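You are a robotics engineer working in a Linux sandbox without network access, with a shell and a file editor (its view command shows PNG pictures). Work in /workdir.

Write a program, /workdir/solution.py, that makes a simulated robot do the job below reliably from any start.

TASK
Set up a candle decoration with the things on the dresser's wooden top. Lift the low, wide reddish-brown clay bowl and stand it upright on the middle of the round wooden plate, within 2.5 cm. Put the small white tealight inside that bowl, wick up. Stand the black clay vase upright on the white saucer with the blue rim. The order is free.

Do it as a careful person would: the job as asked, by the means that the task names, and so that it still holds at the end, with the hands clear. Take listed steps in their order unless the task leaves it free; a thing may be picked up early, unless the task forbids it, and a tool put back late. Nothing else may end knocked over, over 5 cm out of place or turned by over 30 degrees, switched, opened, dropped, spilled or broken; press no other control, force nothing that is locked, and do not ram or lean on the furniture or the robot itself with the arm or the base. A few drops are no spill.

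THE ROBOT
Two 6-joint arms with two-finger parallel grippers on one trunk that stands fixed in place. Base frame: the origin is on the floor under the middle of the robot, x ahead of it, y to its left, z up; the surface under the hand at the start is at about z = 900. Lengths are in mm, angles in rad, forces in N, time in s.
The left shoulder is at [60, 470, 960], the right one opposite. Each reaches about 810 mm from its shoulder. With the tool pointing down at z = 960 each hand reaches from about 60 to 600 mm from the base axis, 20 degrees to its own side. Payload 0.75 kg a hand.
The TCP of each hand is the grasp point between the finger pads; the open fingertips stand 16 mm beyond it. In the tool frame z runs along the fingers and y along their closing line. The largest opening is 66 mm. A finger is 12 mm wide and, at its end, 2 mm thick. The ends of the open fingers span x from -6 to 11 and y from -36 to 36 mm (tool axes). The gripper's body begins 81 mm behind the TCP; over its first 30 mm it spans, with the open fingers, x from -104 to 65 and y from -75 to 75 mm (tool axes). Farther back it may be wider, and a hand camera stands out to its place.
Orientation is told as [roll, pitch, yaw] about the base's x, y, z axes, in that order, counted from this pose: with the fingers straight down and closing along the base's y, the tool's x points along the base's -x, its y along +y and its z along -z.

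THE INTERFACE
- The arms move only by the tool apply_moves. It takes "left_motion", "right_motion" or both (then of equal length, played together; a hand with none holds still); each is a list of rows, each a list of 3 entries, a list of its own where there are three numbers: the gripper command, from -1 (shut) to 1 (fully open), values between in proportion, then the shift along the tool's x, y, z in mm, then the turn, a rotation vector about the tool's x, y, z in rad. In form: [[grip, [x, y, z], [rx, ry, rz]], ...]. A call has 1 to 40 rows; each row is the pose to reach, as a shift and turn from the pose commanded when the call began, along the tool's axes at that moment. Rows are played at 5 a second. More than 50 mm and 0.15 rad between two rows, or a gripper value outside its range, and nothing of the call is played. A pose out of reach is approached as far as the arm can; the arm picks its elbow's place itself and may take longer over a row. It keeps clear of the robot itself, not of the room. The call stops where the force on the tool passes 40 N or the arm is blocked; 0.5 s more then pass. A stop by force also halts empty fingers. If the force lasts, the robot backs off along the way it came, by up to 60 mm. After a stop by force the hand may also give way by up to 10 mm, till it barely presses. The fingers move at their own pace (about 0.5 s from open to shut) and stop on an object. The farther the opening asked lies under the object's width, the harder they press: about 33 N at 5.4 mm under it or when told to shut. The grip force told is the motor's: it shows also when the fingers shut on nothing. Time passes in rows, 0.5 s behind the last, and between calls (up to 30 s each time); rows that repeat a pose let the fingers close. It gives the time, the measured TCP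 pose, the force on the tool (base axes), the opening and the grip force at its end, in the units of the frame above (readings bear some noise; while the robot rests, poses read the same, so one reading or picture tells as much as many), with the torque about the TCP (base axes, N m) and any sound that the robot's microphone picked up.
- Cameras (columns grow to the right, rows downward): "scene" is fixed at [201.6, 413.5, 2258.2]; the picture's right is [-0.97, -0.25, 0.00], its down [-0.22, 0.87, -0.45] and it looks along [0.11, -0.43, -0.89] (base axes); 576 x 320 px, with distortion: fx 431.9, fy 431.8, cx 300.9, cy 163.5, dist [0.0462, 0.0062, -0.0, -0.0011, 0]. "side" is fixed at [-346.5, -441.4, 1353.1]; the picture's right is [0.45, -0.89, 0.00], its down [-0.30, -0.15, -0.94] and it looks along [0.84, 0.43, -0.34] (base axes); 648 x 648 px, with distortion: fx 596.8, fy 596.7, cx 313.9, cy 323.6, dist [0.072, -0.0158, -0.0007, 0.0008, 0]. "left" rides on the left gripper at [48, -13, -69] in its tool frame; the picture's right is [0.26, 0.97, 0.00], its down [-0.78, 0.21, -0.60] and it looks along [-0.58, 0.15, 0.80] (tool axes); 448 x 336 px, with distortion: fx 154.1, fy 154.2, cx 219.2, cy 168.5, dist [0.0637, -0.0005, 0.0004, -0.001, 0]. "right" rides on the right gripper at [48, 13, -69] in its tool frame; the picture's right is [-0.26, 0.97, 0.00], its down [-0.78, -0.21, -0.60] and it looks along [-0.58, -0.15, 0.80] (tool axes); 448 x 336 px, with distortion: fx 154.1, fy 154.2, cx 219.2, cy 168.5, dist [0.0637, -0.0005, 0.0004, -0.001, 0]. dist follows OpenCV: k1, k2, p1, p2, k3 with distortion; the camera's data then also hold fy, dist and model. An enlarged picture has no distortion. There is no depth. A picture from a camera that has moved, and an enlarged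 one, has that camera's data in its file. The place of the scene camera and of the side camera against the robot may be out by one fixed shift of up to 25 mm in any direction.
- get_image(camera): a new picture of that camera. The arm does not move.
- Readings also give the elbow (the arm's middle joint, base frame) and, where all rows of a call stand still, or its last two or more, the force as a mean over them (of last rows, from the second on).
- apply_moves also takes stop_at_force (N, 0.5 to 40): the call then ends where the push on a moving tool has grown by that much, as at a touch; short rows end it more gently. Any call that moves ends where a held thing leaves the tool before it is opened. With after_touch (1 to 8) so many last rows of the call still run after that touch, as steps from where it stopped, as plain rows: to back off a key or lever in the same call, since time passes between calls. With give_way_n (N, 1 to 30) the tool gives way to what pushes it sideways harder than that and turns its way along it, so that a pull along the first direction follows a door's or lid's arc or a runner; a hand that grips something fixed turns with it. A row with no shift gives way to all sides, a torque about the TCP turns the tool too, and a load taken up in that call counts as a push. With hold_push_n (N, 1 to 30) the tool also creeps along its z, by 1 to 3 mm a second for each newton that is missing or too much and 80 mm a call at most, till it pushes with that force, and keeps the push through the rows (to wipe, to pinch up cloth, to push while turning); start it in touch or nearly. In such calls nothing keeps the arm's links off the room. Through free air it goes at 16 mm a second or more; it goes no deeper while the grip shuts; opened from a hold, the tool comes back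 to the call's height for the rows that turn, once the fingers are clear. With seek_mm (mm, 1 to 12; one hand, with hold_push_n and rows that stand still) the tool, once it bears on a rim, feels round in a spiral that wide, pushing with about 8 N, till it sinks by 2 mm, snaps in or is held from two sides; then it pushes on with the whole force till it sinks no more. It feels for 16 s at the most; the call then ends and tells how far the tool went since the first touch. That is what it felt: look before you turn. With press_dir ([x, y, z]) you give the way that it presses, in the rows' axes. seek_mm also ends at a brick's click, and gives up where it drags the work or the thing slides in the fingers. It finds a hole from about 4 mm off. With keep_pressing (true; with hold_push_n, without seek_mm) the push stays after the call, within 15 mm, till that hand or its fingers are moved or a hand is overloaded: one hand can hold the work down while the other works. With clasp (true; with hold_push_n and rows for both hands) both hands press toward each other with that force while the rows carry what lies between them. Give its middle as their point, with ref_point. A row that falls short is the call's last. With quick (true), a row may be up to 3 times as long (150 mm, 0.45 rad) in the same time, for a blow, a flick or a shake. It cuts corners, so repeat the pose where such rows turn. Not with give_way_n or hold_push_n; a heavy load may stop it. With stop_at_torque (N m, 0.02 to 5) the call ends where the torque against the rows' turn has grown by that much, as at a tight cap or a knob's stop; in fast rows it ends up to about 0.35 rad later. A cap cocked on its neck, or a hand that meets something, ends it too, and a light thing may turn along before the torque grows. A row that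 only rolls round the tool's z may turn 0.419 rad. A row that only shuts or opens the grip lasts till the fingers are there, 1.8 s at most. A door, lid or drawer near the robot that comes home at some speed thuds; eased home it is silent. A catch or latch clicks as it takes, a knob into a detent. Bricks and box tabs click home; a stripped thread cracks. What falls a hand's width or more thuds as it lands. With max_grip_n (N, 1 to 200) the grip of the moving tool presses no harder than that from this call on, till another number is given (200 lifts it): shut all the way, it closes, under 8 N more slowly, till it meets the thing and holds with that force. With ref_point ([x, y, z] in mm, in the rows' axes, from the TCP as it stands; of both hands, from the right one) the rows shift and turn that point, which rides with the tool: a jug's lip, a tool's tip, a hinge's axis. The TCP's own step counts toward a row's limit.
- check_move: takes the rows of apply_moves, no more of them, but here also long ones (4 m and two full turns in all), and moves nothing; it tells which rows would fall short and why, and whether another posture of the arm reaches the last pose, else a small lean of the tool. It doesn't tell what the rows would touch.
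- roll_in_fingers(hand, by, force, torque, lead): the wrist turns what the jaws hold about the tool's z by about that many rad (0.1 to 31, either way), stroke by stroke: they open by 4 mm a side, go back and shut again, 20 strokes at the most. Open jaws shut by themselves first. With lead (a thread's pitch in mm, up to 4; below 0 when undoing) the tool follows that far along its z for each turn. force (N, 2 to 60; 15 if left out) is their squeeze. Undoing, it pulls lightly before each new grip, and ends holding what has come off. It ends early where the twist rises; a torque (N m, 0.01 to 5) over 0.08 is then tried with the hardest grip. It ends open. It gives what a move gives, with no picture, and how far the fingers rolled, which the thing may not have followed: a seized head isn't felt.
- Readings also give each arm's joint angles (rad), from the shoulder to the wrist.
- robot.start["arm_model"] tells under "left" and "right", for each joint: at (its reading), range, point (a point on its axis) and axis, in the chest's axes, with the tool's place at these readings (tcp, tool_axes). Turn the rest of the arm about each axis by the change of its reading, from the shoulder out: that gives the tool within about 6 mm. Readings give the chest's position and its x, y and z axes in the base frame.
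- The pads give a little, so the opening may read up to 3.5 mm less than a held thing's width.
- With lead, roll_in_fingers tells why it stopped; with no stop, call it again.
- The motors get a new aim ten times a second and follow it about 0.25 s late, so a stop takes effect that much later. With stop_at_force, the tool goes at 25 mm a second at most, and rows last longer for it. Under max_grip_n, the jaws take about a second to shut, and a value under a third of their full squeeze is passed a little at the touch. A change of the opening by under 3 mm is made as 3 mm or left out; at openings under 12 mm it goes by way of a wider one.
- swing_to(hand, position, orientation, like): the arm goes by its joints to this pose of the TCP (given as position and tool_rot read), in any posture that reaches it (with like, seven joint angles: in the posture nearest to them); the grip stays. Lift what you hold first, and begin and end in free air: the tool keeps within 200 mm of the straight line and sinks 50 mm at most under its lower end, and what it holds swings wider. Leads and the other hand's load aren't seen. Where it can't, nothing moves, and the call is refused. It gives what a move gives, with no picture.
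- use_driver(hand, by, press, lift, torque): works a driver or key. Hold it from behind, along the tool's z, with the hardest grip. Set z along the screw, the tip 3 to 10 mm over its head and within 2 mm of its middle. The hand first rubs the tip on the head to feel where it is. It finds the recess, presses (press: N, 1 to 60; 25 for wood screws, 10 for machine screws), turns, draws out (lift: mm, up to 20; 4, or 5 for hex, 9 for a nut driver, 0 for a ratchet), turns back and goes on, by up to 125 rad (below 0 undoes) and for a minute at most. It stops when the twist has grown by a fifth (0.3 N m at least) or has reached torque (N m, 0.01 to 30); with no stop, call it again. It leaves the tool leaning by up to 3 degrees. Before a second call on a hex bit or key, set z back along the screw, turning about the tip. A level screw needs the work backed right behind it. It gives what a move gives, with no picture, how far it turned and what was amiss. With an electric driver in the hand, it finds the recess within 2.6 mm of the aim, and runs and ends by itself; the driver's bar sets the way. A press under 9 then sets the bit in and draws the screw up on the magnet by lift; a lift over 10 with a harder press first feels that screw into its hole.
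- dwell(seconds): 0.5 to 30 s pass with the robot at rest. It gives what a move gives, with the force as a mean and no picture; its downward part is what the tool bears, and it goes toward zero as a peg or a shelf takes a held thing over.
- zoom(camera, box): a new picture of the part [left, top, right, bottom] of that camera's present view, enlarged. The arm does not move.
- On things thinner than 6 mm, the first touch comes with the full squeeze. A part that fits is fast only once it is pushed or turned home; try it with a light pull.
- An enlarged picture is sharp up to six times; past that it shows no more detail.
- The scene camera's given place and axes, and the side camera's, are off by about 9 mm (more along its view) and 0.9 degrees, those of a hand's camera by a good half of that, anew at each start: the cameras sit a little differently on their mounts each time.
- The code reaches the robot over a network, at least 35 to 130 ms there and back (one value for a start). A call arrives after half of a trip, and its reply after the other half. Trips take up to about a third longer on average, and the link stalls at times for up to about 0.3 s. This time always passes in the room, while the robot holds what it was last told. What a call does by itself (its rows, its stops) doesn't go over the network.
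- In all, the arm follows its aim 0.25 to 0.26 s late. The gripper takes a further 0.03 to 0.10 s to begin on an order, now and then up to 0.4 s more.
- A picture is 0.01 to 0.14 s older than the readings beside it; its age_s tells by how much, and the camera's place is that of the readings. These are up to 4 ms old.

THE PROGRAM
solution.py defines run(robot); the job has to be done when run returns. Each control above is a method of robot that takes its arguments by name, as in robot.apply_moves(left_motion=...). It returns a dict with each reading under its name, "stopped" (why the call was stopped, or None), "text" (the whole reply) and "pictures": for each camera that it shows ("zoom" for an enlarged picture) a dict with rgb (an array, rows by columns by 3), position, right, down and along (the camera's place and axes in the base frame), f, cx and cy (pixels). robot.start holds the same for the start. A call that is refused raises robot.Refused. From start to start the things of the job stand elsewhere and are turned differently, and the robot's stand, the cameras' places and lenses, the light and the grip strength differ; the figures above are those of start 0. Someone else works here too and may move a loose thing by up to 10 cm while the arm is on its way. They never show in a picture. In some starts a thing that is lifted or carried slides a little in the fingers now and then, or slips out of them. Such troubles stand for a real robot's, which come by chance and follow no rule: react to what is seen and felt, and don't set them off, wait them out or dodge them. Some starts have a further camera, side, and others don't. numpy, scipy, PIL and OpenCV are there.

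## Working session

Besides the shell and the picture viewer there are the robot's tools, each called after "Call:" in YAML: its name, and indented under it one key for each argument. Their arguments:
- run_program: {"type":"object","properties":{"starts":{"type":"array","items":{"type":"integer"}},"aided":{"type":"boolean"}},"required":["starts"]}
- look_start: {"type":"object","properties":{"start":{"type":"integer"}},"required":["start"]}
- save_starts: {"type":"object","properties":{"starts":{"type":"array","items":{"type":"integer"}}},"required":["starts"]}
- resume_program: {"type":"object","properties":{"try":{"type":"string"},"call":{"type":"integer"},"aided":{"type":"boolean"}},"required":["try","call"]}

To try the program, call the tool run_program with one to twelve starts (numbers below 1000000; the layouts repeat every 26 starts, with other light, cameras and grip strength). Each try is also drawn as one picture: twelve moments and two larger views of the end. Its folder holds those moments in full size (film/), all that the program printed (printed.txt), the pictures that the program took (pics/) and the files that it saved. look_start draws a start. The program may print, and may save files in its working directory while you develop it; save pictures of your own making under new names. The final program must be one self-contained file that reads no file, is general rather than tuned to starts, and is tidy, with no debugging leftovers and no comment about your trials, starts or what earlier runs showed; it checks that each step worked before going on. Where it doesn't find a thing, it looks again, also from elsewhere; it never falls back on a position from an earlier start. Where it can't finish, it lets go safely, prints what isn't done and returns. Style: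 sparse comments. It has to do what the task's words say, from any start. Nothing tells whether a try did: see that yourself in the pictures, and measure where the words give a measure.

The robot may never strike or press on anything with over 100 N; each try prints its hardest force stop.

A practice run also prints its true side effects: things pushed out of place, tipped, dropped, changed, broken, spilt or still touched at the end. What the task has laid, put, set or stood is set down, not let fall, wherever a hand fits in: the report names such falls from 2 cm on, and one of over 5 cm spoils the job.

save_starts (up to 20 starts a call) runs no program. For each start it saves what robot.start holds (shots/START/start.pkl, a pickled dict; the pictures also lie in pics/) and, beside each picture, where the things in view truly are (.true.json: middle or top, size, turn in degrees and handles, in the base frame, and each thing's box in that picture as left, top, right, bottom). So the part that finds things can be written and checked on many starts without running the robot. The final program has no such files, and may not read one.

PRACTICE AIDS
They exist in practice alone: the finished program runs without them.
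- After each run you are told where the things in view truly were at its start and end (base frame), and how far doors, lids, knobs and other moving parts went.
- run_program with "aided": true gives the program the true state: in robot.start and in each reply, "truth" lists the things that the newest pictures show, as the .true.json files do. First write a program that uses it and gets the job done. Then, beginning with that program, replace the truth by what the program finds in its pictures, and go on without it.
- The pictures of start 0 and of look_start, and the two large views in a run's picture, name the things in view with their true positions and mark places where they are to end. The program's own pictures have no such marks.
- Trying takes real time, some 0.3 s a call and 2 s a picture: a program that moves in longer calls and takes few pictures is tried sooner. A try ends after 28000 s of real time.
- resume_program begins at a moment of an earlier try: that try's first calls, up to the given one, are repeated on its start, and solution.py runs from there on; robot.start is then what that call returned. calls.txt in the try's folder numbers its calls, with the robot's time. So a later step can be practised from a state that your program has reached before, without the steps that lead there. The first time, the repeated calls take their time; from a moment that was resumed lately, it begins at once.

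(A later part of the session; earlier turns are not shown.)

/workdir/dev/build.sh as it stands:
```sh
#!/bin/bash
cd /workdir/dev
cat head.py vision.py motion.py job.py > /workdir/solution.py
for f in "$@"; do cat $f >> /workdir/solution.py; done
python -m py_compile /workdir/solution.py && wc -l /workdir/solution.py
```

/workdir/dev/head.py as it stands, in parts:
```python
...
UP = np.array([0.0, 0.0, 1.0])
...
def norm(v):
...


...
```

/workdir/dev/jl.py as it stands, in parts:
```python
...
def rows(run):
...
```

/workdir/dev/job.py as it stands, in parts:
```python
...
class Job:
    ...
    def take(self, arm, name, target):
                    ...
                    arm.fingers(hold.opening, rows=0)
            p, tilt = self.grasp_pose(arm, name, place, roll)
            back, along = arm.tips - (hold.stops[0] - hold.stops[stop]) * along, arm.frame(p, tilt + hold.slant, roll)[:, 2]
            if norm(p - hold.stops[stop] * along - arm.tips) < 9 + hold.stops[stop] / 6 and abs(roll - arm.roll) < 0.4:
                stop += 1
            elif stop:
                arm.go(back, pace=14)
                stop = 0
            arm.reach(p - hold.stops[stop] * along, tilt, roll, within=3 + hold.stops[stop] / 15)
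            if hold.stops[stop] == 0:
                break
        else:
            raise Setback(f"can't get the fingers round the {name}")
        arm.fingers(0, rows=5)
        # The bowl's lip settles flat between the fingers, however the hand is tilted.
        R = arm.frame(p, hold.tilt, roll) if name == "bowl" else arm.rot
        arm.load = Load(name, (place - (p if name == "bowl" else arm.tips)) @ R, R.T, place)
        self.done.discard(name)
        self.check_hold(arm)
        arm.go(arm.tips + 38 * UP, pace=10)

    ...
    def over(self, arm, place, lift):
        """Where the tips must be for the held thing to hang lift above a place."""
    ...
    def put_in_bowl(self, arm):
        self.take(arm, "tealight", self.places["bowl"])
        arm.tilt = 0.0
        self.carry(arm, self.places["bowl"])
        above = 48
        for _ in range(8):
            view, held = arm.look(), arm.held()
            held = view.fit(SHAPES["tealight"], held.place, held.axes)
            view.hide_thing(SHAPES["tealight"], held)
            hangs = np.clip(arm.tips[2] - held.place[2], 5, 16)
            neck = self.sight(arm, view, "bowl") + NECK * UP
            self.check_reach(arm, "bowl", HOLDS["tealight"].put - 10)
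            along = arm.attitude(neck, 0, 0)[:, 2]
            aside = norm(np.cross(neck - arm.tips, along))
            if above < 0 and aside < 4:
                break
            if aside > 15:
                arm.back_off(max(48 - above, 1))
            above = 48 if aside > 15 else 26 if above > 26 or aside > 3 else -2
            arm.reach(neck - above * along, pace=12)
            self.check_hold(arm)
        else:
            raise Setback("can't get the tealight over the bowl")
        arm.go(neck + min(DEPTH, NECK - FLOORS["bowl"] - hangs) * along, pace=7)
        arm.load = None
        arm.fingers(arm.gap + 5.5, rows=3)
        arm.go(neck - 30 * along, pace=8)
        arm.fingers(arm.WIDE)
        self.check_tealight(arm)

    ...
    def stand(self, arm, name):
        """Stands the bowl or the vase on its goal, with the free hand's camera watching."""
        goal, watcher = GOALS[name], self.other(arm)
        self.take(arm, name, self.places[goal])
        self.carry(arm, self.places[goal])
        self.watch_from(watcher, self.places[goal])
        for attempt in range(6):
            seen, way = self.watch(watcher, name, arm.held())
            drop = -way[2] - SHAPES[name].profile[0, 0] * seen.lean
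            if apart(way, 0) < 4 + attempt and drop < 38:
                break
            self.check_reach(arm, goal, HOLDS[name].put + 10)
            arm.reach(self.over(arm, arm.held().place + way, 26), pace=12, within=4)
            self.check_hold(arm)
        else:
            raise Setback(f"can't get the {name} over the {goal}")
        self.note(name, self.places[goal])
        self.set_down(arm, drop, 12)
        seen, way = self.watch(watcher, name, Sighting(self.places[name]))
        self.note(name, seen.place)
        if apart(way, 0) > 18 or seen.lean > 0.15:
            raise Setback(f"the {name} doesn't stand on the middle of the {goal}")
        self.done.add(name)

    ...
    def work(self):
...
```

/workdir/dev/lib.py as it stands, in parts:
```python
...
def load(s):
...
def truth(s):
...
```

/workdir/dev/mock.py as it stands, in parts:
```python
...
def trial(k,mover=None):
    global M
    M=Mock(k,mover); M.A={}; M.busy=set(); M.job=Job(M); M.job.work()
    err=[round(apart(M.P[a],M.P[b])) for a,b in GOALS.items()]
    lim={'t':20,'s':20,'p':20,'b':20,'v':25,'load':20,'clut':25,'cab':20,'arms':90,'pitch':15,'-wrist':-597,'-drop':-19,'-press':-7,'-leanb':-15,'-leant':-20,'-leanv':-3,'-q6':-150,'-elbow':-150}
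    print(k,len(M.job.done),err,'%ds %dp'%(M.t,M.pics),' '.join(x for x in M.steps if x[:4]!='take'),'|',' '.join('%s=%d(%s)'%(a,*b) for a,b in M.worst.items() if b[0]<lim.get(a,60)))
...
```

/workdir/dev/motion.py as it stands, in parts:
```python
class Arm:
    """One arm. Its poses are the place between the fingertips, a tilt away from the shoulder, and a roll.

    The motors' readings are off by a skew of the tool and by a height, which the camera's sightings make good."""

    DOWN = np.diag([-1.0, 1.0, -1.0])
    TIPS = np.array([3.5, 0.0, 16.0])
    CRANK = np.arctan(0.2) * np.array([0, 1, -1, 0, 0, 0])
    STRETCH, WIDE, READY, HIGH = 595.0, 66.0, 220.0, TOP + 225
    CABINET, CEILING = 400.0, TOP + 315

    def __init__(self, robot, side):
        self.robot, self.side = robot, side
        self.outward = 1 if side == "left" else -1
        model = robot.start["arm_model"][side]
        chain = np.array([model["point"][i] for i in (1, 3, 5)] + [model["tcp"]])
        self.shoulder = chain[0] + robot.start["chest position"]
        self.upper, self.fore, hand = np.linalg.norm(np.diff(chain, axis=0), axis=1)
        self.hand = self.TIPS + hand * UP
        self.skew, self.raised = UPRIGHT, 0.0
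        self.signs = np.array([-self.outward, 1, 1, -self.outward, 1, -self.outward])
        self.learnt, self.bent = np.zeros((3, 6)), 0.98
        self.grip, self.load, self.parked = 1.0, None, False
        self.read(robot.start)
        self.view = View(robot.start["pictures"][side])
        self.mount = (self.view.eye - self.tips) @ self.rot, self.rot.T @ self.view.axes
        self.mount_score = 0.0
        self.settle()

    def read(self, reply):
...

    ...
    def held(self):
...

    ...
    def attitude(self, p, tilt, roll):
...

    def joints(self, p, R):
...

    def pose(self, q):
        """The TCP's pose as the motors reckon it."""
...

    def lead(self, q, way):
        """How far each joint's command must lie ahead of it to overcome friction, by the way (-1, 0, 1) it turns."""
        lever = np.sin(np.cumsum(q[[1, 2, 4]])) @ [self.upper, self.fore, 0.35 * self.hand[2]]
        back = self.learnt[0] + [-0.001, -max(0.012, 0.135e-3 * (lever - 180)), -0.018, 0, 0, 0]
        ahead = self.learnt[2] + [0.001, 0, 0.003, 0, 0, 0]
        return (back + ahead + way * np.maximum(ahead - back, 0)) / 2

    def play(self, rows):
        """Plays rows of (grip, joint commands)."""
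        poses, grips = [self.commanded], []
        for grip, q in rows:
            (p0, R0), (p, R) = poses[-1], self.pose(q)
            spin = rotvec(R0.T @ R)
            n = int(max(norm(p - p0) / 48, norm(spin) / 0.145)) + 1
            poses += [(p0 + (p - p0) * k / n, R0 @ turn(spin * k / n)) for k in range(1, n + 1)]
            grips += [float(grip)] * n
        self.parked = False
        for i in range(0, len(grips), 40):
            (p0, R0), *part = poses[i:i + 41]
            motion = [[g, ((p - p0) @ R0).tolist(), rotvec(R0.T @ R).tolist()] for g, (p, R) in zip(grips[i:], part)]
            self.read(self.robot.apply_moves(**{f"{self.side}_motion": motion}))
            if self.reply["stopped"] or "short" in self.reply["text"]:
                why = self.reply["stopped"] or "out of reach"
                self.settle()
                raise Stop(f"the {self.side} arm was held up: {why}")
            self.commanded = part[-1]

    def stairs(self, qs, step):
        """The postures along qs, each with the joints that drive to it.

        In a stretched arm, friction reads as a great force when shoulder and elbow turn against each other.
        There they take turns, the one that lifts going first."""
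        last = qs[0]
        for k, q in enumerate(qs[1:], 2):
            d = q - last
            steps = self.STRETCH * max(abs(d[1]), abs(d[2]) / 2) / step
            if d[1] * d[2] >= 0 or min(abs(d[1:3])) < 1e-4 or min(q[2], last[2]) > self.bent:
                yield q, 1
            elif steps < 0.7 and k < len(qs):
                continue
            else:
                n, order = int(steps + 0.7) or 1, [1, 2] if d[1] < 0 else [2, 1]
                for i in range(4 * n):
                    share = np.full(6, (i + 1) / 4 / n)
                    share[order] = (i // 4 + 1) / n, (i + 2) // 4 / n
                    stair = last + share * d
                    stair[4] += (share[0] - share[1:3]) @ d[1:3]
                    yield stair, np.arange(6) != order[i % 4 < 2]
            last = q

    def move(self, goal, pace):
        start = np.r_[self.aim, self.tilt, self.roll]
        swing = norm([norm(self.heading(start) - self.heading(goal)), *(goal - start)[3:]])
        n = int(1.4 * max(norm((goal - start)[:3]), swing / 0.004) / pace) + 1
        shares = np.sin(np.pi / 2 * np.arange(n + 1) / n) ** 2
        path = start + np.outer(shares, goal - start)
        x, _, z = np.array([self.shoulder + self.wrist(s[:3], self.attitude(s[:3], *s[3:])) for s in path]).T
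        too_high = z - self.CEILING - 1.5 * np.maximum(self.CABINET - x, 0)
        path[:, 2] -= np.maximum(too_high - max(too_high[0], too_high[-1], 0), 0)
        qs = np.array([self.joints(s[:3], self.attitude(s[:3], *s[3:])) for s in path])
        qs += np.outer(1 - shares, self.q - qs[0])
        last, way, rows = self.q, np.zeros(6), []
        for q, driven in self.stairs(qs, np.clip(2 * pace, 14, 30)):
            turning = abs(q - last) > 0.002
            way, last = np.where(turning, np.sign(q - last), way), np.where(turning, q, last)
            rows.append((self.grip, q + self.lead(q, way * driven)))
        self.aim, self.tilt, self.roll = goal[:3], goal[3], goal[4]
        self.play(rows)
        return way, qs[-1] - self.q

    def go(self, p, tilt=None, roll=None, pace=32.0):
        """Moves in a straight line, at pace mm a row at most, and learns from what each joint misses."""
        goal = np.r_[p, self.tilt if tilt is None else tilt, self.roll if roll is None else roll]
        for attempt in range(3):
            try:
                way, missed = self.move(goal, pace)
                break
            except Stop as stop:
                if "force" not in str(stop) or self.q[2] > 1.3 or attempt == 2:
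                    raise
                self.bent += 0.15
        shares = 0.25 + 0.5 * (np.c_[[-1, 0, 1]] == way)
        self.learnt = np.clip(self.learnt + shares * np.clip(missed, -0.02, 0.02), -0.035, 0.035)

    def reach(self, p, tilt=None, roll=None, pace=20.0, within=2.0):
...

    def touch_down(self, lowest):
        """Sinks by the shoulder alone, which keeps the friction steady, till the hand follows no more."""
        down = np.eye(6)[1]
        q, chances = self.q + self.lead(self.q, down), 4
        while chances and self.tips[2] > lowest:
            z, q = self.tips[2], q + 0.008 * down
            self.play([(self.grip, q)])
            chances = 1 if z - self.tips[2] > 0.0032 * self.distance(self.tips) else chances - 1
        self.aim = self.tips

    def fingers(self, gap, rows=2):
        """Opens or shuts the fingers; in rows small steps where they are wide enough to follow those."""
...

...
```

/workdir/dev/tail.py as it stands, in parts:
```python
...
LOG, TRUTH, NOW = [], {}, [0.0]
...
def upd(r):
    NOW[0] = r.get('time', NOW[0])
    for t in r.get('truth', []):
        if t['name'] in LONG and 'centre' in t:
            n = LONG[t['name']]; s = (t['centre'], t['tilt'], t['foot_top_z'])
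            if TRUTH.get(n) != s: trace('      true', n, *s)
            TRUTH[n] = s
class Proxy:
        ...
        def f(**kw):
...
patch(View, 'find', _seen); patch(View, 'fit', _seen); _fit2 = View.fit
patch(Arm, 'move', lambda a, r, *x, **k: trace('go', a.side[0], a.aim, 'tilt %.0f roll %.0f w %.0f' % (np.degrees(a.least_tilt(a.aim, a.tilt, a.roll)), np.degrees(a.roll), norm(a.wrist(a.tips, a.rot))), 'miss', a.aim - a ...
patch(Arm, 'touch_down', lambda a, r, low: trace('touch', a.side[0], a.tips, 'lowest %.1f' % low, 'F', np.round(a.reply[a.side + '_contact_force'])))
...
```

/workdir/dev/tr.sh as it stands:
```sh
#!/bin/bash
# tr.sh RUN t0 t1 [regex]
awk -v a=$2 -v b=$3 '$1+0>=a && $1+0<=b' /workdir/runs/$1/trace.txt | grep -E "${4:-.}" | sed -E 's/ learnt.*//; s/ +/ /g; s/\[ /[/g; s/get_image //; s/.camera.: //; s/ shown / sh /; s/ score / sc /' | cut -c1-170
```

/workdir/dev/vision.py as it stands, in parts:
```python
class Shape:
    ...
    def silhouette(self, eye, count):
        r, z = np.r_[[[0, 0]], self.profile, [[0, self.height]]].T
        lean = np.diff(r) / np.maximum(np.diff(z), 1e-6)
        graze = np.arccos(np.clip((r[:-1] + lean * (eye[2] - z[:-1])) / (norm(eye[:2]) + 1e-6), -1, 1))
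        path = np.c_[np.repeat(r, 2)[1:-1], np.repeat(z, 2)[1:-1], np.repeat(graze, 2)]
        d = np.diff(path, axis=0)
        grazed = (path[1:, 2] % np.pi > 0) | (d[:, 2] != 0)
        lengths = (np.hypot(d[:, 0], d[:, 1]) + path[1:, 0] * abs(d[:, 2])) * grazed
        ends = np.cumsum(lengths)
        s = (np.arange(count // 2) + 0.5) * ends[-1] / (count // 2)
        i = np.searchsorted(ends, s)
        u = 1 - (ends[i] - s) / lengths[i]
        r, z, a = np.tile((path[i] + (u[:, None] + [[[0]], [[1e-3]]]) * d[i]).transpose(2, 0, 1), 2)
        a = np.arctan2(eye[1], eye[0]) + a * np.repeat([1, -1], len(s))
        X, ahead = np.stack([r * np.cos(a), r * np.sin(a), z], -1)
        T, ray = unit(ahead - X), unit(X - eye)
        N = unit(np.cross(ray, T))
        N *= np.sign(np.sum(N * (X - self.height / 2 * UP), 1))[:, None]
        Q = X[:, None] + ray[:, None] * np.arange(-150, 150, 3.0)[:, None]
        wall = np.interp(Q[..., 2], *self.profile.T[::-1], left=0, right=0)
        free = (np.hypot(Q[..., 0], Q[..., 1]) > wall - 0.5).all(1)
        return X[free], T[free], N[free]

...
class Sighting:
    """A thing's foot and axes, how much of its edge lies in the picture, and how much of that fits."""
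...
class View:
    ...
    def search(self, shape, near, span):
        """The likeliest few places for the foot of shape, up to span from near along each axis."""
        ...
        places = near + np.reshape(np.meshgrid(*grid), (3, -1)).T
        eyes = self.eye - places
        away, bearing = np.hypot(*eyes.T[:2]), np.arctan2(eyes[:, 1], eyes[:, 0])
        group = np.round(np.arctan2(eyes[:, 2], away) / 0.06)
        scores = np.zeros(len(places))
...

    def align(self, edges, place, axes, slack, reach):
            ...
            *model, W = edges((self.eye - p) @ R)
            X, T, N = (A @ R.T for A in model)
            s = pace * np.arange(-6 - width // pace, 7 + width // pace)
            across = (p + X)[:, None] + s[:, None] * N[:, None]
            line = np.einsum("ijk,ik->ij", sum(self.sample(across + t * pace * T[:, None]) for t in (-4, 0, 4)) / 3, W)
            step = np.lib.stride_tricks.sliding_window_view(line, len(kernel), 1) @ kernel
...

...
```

```bash
cd /workdir/dev
cat > ed.py <<'E'
class F:
    def __init__(s,name): s.name='/workdir/dev/'+name; s.s=open(s.name).read()
    def rep(s,a,b,end=None):
        i=s.s.index(a); assert end or s.s.count(a)==1,('many',a)
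        j=s.s.index(end,i) if end else i+len(a)
        s.s=s.s[:i]+b+s.s[j:]; return s
    def __enter__(s): return s
    def __exit__(s,t,*a):
        if t is None: open(s.name,'w').write(s.s)
E
python - <<'E'
from ed import F
with F('motion.py') as f:
    f.rep("595.0, 66.0","572.0, 66.0")
    f.rep("np.zeros((3, 6)), 0.98","np.zeros((3, 6)), 0.95")
    f.rep("        lever = np.sin(",'''        upper, fore, hand = np.sin(np.cumsum(q[[1, 2, 4]])) * [self.upper, self.fore, self.hand[2]]
        lever = upper + fore + 0.35 * hand
        back = 1e-3 * np.array([-2, -3 - 0.093 * lever, -13, 0, -5, 0]) + self.learnt[0]
        ahead = 1e-3 * np.array([2, 12 - 0.032 * lever, 3, 0, 3, 0]) + self.learnt[2]
        weight = 1.3e-5 * (self.load is not None and self.load.name != "tealight")
        sag = weight * np.array([0, upper + fore + hand, fore + hand, 0, hand, 0])
        return (back + ahead + way * np.maximum(ahead - back, 0)) / 2 - sag

''',"    def play(")
    f.rep('"""The postures along qs, each with the joints that drive to it.','"""The postures along qs, each with the one of shoulder and elbow that may rest.')
    f.rep("            if d[1] * d[2] >= 0 or min(abs(d[1:3])) < 1e-4 or min(q[2], last[2]) > self.bent:\n                yield q, 1\n",
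          "            if d[1] * d[2] >= 0 or min(abs(d[1:3])) < 5e-4 or min(q[2], last[2]) > self.bent:\n                yield q, 1 + (abs(d[1]) > abs(d[2]))\n")
    f.rep("yield stair, np.arange(6) != order[i % 4 < 2]","yield stair, order[i % 4 < 2]")
    f.rep("        for q, driven in self.stairs(",'''        for q, resting in self.stairs(qs, np.clip(2 * pace, 16, 32)):
            turning = abs(q - last) > 0.002
            way, last = np.where(turning, np.sign(q - last), way), np.where(turning, q, last)
            driven = (np.arange(6) != resting) | (way[1] * way[2] >= 0) | (q[2] > self.bent)
            rows.append((self.grip, q + self.lead(q, way * driven)))
        self.aim, self.tilt, self.roll = goal[:3], goal[3], goal[4]
        self.play(rows)
        return way

''',"    def go(")
    f.rep("way, missed = self.move(goal, pace)","way = self.move(goal, pace)")
    f.rep("        shares = 0.25 + 0.5",'''        J = np.array([self.pose(self.q + 1e-4 * e)[0] - self.pose(self.q)[0] for e in np.eye(6)[:3]]) / 1e-4
        missed = np.linalg.solve(J @ J.T + 200 ** 2 * np.eye(3), J @ np.clip(self.aim - self.tips, -8, 8))
        self.learnt[:, :3] += (0.15 + 0.45 * (np.c_[[-1, 0, 1]] == way[:3])) * missed
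        self.learnt = np.clip(self.learnt, -0.025, 0.025)

''',"    def touch_down(")
with F('job.py') as f:
    f.rep("""            arm.reach(p - hold.stops[stop] * along, tilt, roll, within=3 + hold.stops[stop] / 15)
""","""            arm.go(p - hold.stops[stop] * along, tilt, roll, pace=20)
""")
    f.rep("""        arm.fingers(0, rows=5)
""","""        for _ in range(2):
            if norm(p - arm.tips) > 3.5:
                arm.go(p, pace=10)
        arm.fingers(0, rows=5)
""")
    f.rep("arm.reach(neck - above * along, pace=12)","arm.go(neck - above * along, pace=12)")
    f.rep("arm.reach(self.over(arm, arm.held().place + way, 26), pace=12, within=4)","arm.go(self.over(arm, arm.held().place + way, 26), pace=12)")
with F('vision.py') as f:
    f.rep("""        eyes = self.eye - places
""","""        places = places[np.linalg.norm(places + shape.height * UP - self.eye, axis=1) > shape.radius + 30]
        eyes = self.eye - places
""")
    f.rep("""            X, T, N = (A @ R.T for A in model)
""","""            X, T, N = (A @ R.T for A in model)
            if len(X) < 8:
                return Sighting(place, axes, 0.0, 0.0)
""")
    f.rep("u = 1 - (ends[i] - s) / lengths[i]","u = 1 - (ends[i] - s) / (lengths[i] + 1e-9)")
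with F('tail.py') as f:
    f.rep("'way', r[0].astype(int).tolist(), 'missed', np.round(1e3 * r[1]).astype(int).tolist(),","'way', r.astype(int).tolist(), 'missed', np.round(1e3 * (a.joints(a.aim, a.attitude(a.aim, a.tilt, a.roll)) - a.q)).astype(int).tolist(),")
    f.rep("if TRUTH.get(n) != s: trace","if n not in TRUTH or norm(np.subtract(TRUTH[n][0], s[0])) > 1.5 or abs(TRUTH[n][1] - s[1]) > 1: trace")
with F('mock.py') as f:
    f.rep("'-leanb':-15,'-leant':-20","'-leanb':-10,'-leant':-12")
    f.rep("'-wrist':-597","'-wrist':-580")
E
python mock.py | sed 's/put_i-lt//; s/stand-rv//' | cut -c1-190
python - <<'E'
from lib import *
import numpy as np
L,R=np.array([60,470]),np.array([60,-470])
for k in range(26):
    if k==18: continue
    T=truth(k); print(k,' '.join('%s %d/%d'%(n[-5:],np.linalg.norm(T[n]['centre'][:2]-L),np.linalg.norm(T[n]['centre'][:2]-R)) for n in('tealight','clay bowl','wooden plate','black clay vase','saucer')))
E
```

```text
0 3 [0, 1, 2] 204s 21p put_d-rt  stand-rb  | -press=-7(take-rb)
1 3 [0, 1, 2] 154s 18p  stand-lb  | -leanb=-16(take-lb)
2 3 [0, 1, 2] 157s 18p  stand-lb  | -leant=-13(take-lt) -leanb=-17(take-lb)
3 3 [0, 2, 2] 190s 21p  put_d-lb stand-rb  | -leant=-22(take-lt) -leanb=-11(take-rb)
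4 3 [0, 2, 1] 151s 18p  stand-lb  | 
5 3 [0, 1, 2] 204s 21p put_d-rt  stand-rb  | -leant=-15(put_d-rt) -leanb=-15(take-rb)
6 3 [0, 1, 2] 158s 18p  stand-rb  | 
7 3 [0, 1, 2] 154s 18p  stand-lb  | -leanb=-17(take-lb)
8 3 [0, 1, 2] 168s 18p  stand-rb  | -wrist=-600() -leant=-21(take-lt) -leanb=-10(take-rb)
9 3 [0, 1, 2] 143s 18p put_i-rt stand-rb  | -leant=-24(take-rt)
10 3 [0, 1, 2] 201s 21p put_d-rt  stand-rb  | -leanb=-15(take-rb)
11 3 [0, 4, 5] 196s 21p put_d-rt  stand-rb  | -leant=-13(take-lt)
12 3 [0, 1, 2] 151s 18p  stand-lb  | cab=19(take-lt l tips [ 450.  191. 1025.] pt [ 453.  189. 1276.] cabx 465) -leanb=-17(take-lb)
13 3 [0, 1, 2] 163s 18p  stand-rb  | -wrist=-604() -leanb=-12(take-rb)
14 3 [0, 1, 2] 148s 18p  stand-lb  | -leanb=-14(take-lb)
15 3 [0, 2, 2] 157s 18p  stand-lb  | -leant=-18(take-lt) -leanb=-10(take-lb)
16 3 [0, 3, 3] 191s 21p put_d-rt  stand-rb  | -leant=-17(take-lt)
17 3 [0, 2, 1] 195s 21p  put_d-lb stand-rb  | -leant=-12(take-lt) -leanb=-14(take-rb)
19 3 [0, 1, 2] 155s 18p  stand-rb  | 
20 3 [0, 1, 2] 161s 18p  stand-rb  | -press=-7(take-rb) -leanb=-21(take-rb)
21 3 [0, 1, 1] 188s 21p  put_d-lb stand-rb  | 
22 3 [0, 1, 2] 159s 18p  stand-lb  | -wrist=-585() cab=17(take-lb l tips [ 452.  187. 1027.] pt [ 455.  185. 1278.] cabx 465) -leanb=-15(take-lb)
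23 3 [0, 1, 2] 162s 18p  stand-rb  | -leant=-12(take-lt) -press=-7(take-rb) -leanb=-15(take-rb)
24 3 [0, 1, 1] 152s 18p  stand-lb  | -leant=-14(take-lt) -leanb=-15(take-lb)
25 3 [0, 1, 2] 152s 18p  stand-lb  | -leanb=-16(take-lb)
0 light 724/400  bowl 571/683 plate 855/629  vase 1029/455 aucer 840/364
1 light 429/696  bowl 505/743 plate 726/658  vase 924/522 aucer 728/404
2 light 493/751  bowl 557/850 plate 729/729  vase 912/586 aucer 601/540
3 light 545/651  bowl 599/765 plate 812/701  vase 912/485 aucer 695/487
4 light 531/543  bowl 438/758 plate 693/693  vase 884/542 aucer 660/450
5 light 687/458  bowl 543/709 plate 810/612  vase 1067/423 aucer 803/344
6 light 484/579  bowl 548/669 plate 771/548  vase 998/403 aucer 836/350
7 light 452/667  bowl 506/751 plate 729/662  vase 927/526 aucer 631/492
8 light 532/534  bowl 594/689 plate 826/622  vase 978/398 aucer 823/356
9 light 780/395  bowl 477/604 plate 821/568  vase 956/422 aucer 909/282
10 light 732/441  bowl 589/708 plate 801/590  vase 1059/456 aucer 855/395
11 light 658/421  bowl 448/635 plate 764/642  vase 1043/433 aucer 912/316
12 light 441/644  bowl 492/783 plate 730/695  vase 854/478 aucer 776/364
13 light 431/625  bowl 544/698 plate 720/587  vase 919/454 aucer 822/354
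14 light 589/460  bowl 518/739 plate 713/592  vase 951/425 aucer 769/389
15 light 614/560  bowl 450/689 plate 697/775  vase 1017/471 aucer 813/418
16 light 750/386  bowl 491/619 plate 825/513  vase 1093/413 aucer 897/325
17 light 493/645  bowl 553/821 plate 763/715  vase 1014/481 aucer 711/438
19 light 532/520  bowl 551/638 plate 849/595  vase 1024/412 aucer 727/407
20 light 446/677  bowl 512/732 plate 756/650  vase 926/524 aucer 646/445
21 light 485/634  bowl 510/766 plate 752/626  vase 1014/470 aucer 798/425
22 light 484/625  bowl 514/763 plate 719/650  vase 919/512 aucer 806/403
23 light 590/466  bowl 488/709 plate 774/627  vase 946/435 aucer 712/375
24 light 598/558  bowl 522/762 plate 721/652  vase 921/515 aucer 691/416
25 light 566/506  bowl 512/731 plate 723/655  vase 922/518 aucer 762/452
```

```bash
cd /workdir/dev && sed -i 's/572.0, 66.0/575.0, 66.0/' motion.py && cat > only_vase.py <<'E'

def EXPERIMENT(robot):
    job = Job(robot); job.done |= {'tealight', 'bowl'}; job.work()
E
./build.sh tail.py only_vase.py && python t_tail.py | tail -3
```

```text
1002 /workdir/solution.py
the vase is not where it was
aborted
end 16
```

Call:
run_program:
  starts: [6,2]
  aided: true

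```text
start 6: the program ran to its end; ended at 142 s after 83 calls; force stops 0; side effects: none; picture: runs/013_start6/film.png
truly, at the start (base frame, mm): clay bowl middle [444.0, 78.0, 934.0], turned 156.0 degrees; wooden plate middle [510.0, -157.0, 908.0], turned -90.0 degrees; tealight middle [308.0, 54.0, 908.0], turned -43.0 degrees; clay bowl top [444.0, 78.0, 905.0], turned 156.0 degrees; black clay vase middle [463.0, -444.0, 993.0], turned -18.0 degrees; saucer middle [370.0, -307.0, 908.0], turned -90.0 degrees; radio volume knob middle [504.0, 447.0, 956.0], turned to 0.0 degrees (shut 0.0, open 270.0); radio tuning knob middle [497.0, 401.0, 956.0], turned to 0.0 degrees (shut 0.0, open 270.0); radio middle [562.0, 491.0, 996.0], turned -98.0 degrees; felt polishing block middle [450.0, 263.0, 917.0], turned -90.0 degrees; coin middle [370.0, -457.0, 901.0], turned -90.0 degrees; open tin of wax middle [610.0, 263.0, 911.0], turned -90.0 degrees; spare mate gourd middle [548.0, -168.0, 1363.0], turned -90.0 degrees; coin middle [390.0, -492.0, 901.0], turned -90.0 degrees; spare mate gourd middle [545.0, -67.0, 1363.0], turned -89.0 degrees; coin middle [370.0, -527.0, 901.0], turned -90.0 degrees
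truly, at the end (base frame, mm): clay bowl middle [444.0, 78.0, 934.0], turned 156.0 degrees; wooden plate middle [510.0, -157.0, 908.0], turned -90.0 degrees; tealight middle [308.0, 54.0, 908.0], turned -43.0 degrees; clay bowl top [444.0, 78.0, 905.0], turned 156.0 degrees; black clay vase middle [369.0, -307.0, 997.0], turned 16.0 degrees; saucer middle [370.0, -307.0, 908.0], turned -90.0 degrees; coin middle [370.0, -457.0, 901.0], turned -90.0 degrees; coin middle [370.0, -527.0, 901.0], turned -90.0 degrees; coin middle [390.0, -492.0, 901.0], turned -90.0 degrees; coin middle [390.0, -562.0, 901.0], turned -90.0 degrees; radio volume knob middle [504.0, 447.0, 956.0], turned to 0.0 degrees (shut 0.0, open 270.0); radio tuning knob middle [497.0, 401.0, 956.0], turned to 0.0 degrees (shut 0.0, open 270.0); felt polishing block middle [450.0, 263.0, 917.0], turned -90.0 degrees; radio middle [562.0, 491.0, 996.0], turned -98.0 degrees; coffee cup middle [552.0, -440.0, 1345.0], turned -90.0 degrees; coffee cup middle [553.0, -556.0, 1345.0], turned -91.0 degrees
truly, parts that move: radio volume knob turns from 0 (shut) to 270 (open) degrees: 0 at the start, 0 to 0 on the way, 0 at the end; radio tuning knob turns from 0 (shut) to 270 (open) degrees: 0 at the start, 0 to 0 on the way, 0 at the end; button tin lid turns from 0 (shut) to 100 (open) degrees: -0 at the start, -0 to -0 on the way, -0 at the end; coin tin lid turns from 0 (shut) to 100 (open) degrees: -0 at the start, -0 to -0 on the way, -0 at the end; dresser top drawer slides from 0 (shut) to 310 (open) mm: 0 at the start, 0 to 0 on the way, 0 at the end
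the saucer is not where it was
can't find the saucer
can't find the saucer
aborted
end 142.1

start 2: the program ran to its end; ended at 197 s after 104 calls; force stops 0; side effects: button caddy was pushed out of place; picture: runs/013_start2/film.png
truly, at the start (base frame, mm): clay bowl middle [558.0, 220.0, 934.0], turned -90.0 degrees; wooden plate middle [618.0, 0.0, 908.0], turned -90.0 degrees; tealight middle [453.0, 171.0, 908.0], turned -72.0 degrees; clay bowl top [558.0, 220.0, 905.0], turned -90.0 degrees; black clay vase middle [608.0, -260.0, 993.0], turned -90.0 degrees; saucer middle [384.0, -37.0, 908.0], turned 179.0 degrees; coin middle [478.0, -300.0, 901.0], turned -90.0 degrees; spare mate gourd middle [598.0, -68.0, 1363.0], turned -90.0 degrees; radio volume knob middle [612.0, 604.0, 956.0], turned to 0.0 degrees (shut 0.0, open 270.0); coin middle [498.0, -335.0, 901.0], turned -90.0 degrees; radio tuning knob middle [605.0, 558.0, 956.0], turned to 0.0 degrees (shut 0.0, open 270.0); spare mate gourd middle [595.0, 33.0, 1363.0], turned -89.0 degrees; coin middle [478.0, -370.0, 901.0], turned -90.0 degrees; dresser top drawer middle [497.0, -10.0, 747.0], slid to 0.0 (shut 0.0, open 310.0); wine tumbler middle [608.0, 711.0, 1359.0], turned -89.0 degrees; wine tumbler middle [608.0, 617.0, 1359.0], turned -110.0 degrees
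truly, at the end (base frame, mm): clay bowl middle [558.0, 220.0, 934.0], turned -90.0 degrees; wooden plate middle [618.0, 0.0, 908.0], turned -90.0 degrees; tealight middle [453.0, 171.0, 908.0], turned -72.0 degrees; clay bowl top [558.0, 220.0, 905.0], turned -90.0 degrees; black clay vase middle [381.0, -37.0, 997.0], turned -61.0 degrees; saucer middle [384.0, -37.0, 908.0], turned 179.0 degrees; coin middle [478.0, -370.0, 901.0], turned -90.0 degrees; coin middle [498.0, -405.0, 901.0], turned -90.0 degrees; coin middle [478.0, -300.0, 901.0], turned -90.0 degrees; coin middle [498.0, -335.0, 901.0], turned -90.0 degrees; felt polishing block middle [558.0, 420.0, 917.0], turned -90.0 degrees
truly, parts that move: radio volume knob turns from 0 (shut) to 270 (open) degrees: 0 at the start, 0 to 0 on the way, 0 at the end; radio tuning knob turns from 0 (shut) to 270 (open) degrees: 0 at the start, 0 to 0 on the way, 0 at the end; dresser top drawer slides from 0 (shut) to 310 (open) mm: 0 at the start, 0 to 0 on the way, 0 at the end; button tin lid turns from 0 (shut) to 100 (open) degrees: -0 at the start, -0 to -0 on the way, -0 at the end; coin tin lid turns from 0 (shut) to 100 (open) degrees: -0 at the start, -0 to -0 on the way, -0 at the end; sweet tin lid turns from 0 (shut) to 100 (open) degrees: -0 at the start, -0 to -0 on the way, -0 at the end
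the saucer is not where it was
the saucer is not where it was
can't find the saucer
aborted
end 197.2
```

```bash
cd /workdir && dev/tr.sh 013_start6 10 100 | grep -vE " mount " | cut -c1-140 | head -75
```

```text
 10.4 go r [189.7 -470. 1125. ] tilt 0 roll 0 w 401 miss [1.1 0.7 1.5] F 8 gap 66.0
 10.4 pic 1 {'right'}
 10.4 pic 2 zoom {'scene', 'box': [38, 21, 576, 320]}
 10.4 seen plate [500. -182.3 894.8] lean [-0. 0.] sh 1.00 fit 1.00 sc 1.00 err [-10. -25.3 -5.2]
 10.4 seen tealight [298.7 32.5 897.8] lean [0. -0.] sh 1.00 fit 1.00 sc 1.00 err [-9.3 -21.5 -2.2]
 10.4 seen vase [448.9 -470.3 897.3] lean [-0.1 0.1] sh 1.00 fit 1.00 sc 1.00 err [-14.1 -26.3 -2.7]
 10.4 seen bowl [436.2 54.9 894.9] lean [-0.2 0. ] sh 1.00 fit 0.55 sc 0.53 err [-7.8 -23.1 -5.1]
 10.4 seen saucer [354.1 -331.9 916.8] lean [-0. -0.] sh 1.00 fit 1.00 sc 1.00 err [-15.9 -24.9 16.8]
 10.4 ## stand right vase
 10.4 ## take right vase [354.1 -331.9 900. ]
 14.4 go r [279.7 -470.2 1125. ] tilt 50 roll 0 w 312 miss [1.3 0.3 -0.8] F 11 gap 66.0
 15.7 go r [318.3 -470.2 1088.7] tilt 50 roll 0 w 286 miss [1.7 3.2 0.8] F 9 gap 66.0
 15.7 pic 3 {'right'}
 15.7 seen vase [447. -473.8 873.4] lean [-8.3 3.7] sh 0.85 fit 0.87 sc 0.81 err [-16. -29.8 -26.6]
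 15.7 level r [460.5 -443.4 900. ] skew [-5.4 -3.6 6.4] raised 15.6
 17.8 go r [377.5 -448.9 1073. ] tilt 50 roll 0 w 297 miss [0.6 0.1 2.9] F 11 gap 66.0
 17.8 pic 4 {'right'}
 17.8 seen vase [471.7 -440.7 914. ] lean [-0.3 -1.2] sh 1.00 fit 0.80 sc 0.80 err [8.7 3.3 14. ]
 17.8 level r [468.4 -439.7 900. ] skew [-5.7 -2.5 6.6] raised 3.4
 19.6 go r [428.1 -442.7 1058.8] tilt 50 roll 0 w 325 miss [-0.3 -0.8 0.3] F 11 gap 66.0
 19.6 pic 5 {'right'}
 19.6 seen vase [468.9 -435.1 900.1] lean [-0. -0.7] sh 0.71 fit 0.77 sc 0.60 err [5.9 8.9 0.1]
 19.6 level r [466.9 -435. 900. ] skew [-5.8 -1.7 6.7] raised 3.8
 21.3 go r [473.9 -434.4 1043. ] tilt 50 roll 0 w 342 miss [0.5 -0.6 1.7] F 12 gap 66.0
 23.7 true vase [464.0, -446.0, 994.0] 1 [899.0, 1088.0]
 23.7 fingers r 0 -> 50.9 30.6 miss [-0.2 -1.3 0.4]
 26.3 true vase [465.0, -440.0, 1027.0] 2 [932.0, 1122.0]
 26.3 go r [474.1 -433.1 1080.6] tilt 50 roll 0 w 369 miss [0.1 -1.5 3. ] F 13 gap 49.0
 29.3 true vase [359.0, -307.0, 1032.0] 3 [937.0, 1127.0]
 29.3 go r [371.9 -302.5 1083.1] tilt 50 roll 0 w 330 miss [0.3 0.9 1.7] F 13 gap 49.0
 33.8 true vase [358.0, -308.0, 1031.0] 3 [936.0, 1126.0]
 33.8 go l [140.5 265.4 1125. ] tilt 48 roll 0 w 319 miss [0.4 -1.8 -0.7] F 11 gap 66.0
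 37.4 go l [258.1 -32.3 1100. ] tilt 48 roll 0 w 477 miss [0.3 -0.3 1.7] F 18 gap 66.0
 37.4 pic 6 zoom {'left', 'box': [95, 10, 352, 203]}
 37.4 seen saucer [370.7 -311.4 901.5] lean [-2.7 0.2] sh 1.00 fit 0.85 sc 0.77 err [0.7 -4.4 1.5]
 37.4 level l [371.4 -301.7 900. ] skew [-0.8 2.5 0.9] raised 11.3
 37.4 seen vase [357.4 -303.4 940.3] lean [6.3 2. ] sh 1.00 fit 0.78 sc 0.78 err [0.4 4.6 5.3]
 38.8 true vase [370.0, -307.0, 1023.0] 3 [928.0, 1118.0]
 38.8 go r [384.4 -302.4 1074.6] tilt 50 roll 0 w 330 miss [1.9 -0.8 1.4] F 4 gap 49.0
 38.8 pic 7 zoom {'left', 'box': [100, 14, 347, 200]}
 38.8 seen saucer [371.8 -302.6 898.7] lean [-0.1 -0. ] sh 1.00 fit 0.84 sc 0.73 err [1.8 4.4 -1.3]
 38.8 level l [371.6 -302.2 900. ] skew [-0.8 2.6 0.9] raised 13.1
 38.8 seen vase [370.6 -301.4 932.6] lean [7.4 2. ] sh 1.00 fit 0.79 sc 0.79 err [0.6 5.6 4.6]
 38.8 ## set_down right 22.03402916145268 12
 40.3 true vase [373.0, -308.0, 1014.0] 3 [919.0, 1109.0]
 40.3 go r [384.4 -302.4 1063.1] tilt 50 roll 0 w 323 miss [-0. -0.8 -0.6] F 5 gap 49.0
 41.2 true vase [372.0, -309.0, 1008.0] 3 [913.0, 1104.0]
 42.0 touch r [385.3 -301.7 1057. ] lowest 1027.1 F [-5. -5. -8.]
 44.3 true vase [369.0, -307.0, 997.0] 0 [904.0, 1090.0]
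 44.3 fingers r 66 -> 65.9 0.1 miss [0.2 -1.2 -0.2]
 46.5 go r [331.9 -327.9 1110.4] tilt 50 roll 0 w 330 miss [1.3 0.1 -3.7] F 10 gap 65.9
 46.5 pic 8 zoom {'left', 'box': [107, 14, 340, 189]}
 46.5 seen saucer [371.1 -301.3 898.9] lean [0.1 -0. ] sh 1.00 fit 0.81 sc 0.39 err [1.1 5.7 -1.1]
 46.5 SETBACK the saucer is not where it was
 46.5 ## recover
 50.6 go l [140.5 265.4 1125. ] tilt 48 roll 0 w 298 miss [-0.4 0. -0.1] F 12 gap 66.0
 55.1 go l [189.7 470. 1125. ] tilt 0 roll 0 w 403 miss [0.7 -0.1 -0.2] F 14 gap 66.0
 56.6 go r [254.7 -368.2 1125. ] tilt 50 roll 0 w 314 miss [-0.2 0.3 -0.8] F 9 gap 65.9
 59.4 go r [189.7 -470. 1125. ] tilt 0 roll 0 w 404 miss [-1.7 0.4 -0.7] F 13 gap 65.9
 59.4 ## survey {'vase', 'saucer'}
 59.4 pic 9 zoom {'scene', 'box': [38, 21, 576, 320]}
 59.4 seen saucer [365.7 -304.8 916. ] lean [-0. -0.] sh 1.00 fit 1.00 sc 0.34 err [-4.3 2.2 16. ]
 59.4 pic 10 zoom {'scene', 'box': [200, 14, 463, 160]}
 59.4 seen saucer [445.3 93.1 900. ] lean [0. -0.] sh 1.00 fit 0.28 sc 0.00 err [75.3 400.1 0. ]
 59.4 pic 11 zoom {'scene', 'box': [218, 97, 515, 262]}
 59.4 seen saucer [367.1 -305.7 904.3] lean [-0. -0.] sh 0.69 fit 1.00 sc 0.26 err [-2.9 1.3 4.3]
 59.4 pic 12 zoom {'scene', 'box': [292, 191, 524, 320]}
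 59.4 seen saucer [367.4 -305.8 902.9] lean [-0. -0.] sh 1.00 fit 1.00 sc 0.28 err [-2.6 1.2 2.9]
 63.7 go l [237.7 340.7 1125. ] tilt 46 roll 0 w 324 miss [1.3 -0.3 0.5] F 12 gap 66.0
 64.9 go l [281.6 308.7 1100. ] tilt 46 roll 0 w 315 miss [1. -2. 0.5] F 9 gap 66.0
 64.9 pic 13 {'left'}
 64.9 seen saucer [387.1 -309.2 911.5] lean [-1.8 -0.8] sh 1.00 fit 0.82 sc 0.39 err [17.1 -2.2 11.5]
 66.9 go l [237.7 340.7 1125. ] tilt 46 roll 0 w 324 miss [0.4 0.5 0.2] F 9 gap 66.0
 69.9 go l [189.7 470. 1125. ] tilt 0 roll 0 w 403 miss [-0.7 0.3 0.1] F 14 gap 66.0
 72.9 go r [228.1 -328.5 1125. ] tilt 46 roll 0 w 325 miss [0.8 1. -1.9] F 10 gap 65.9
```

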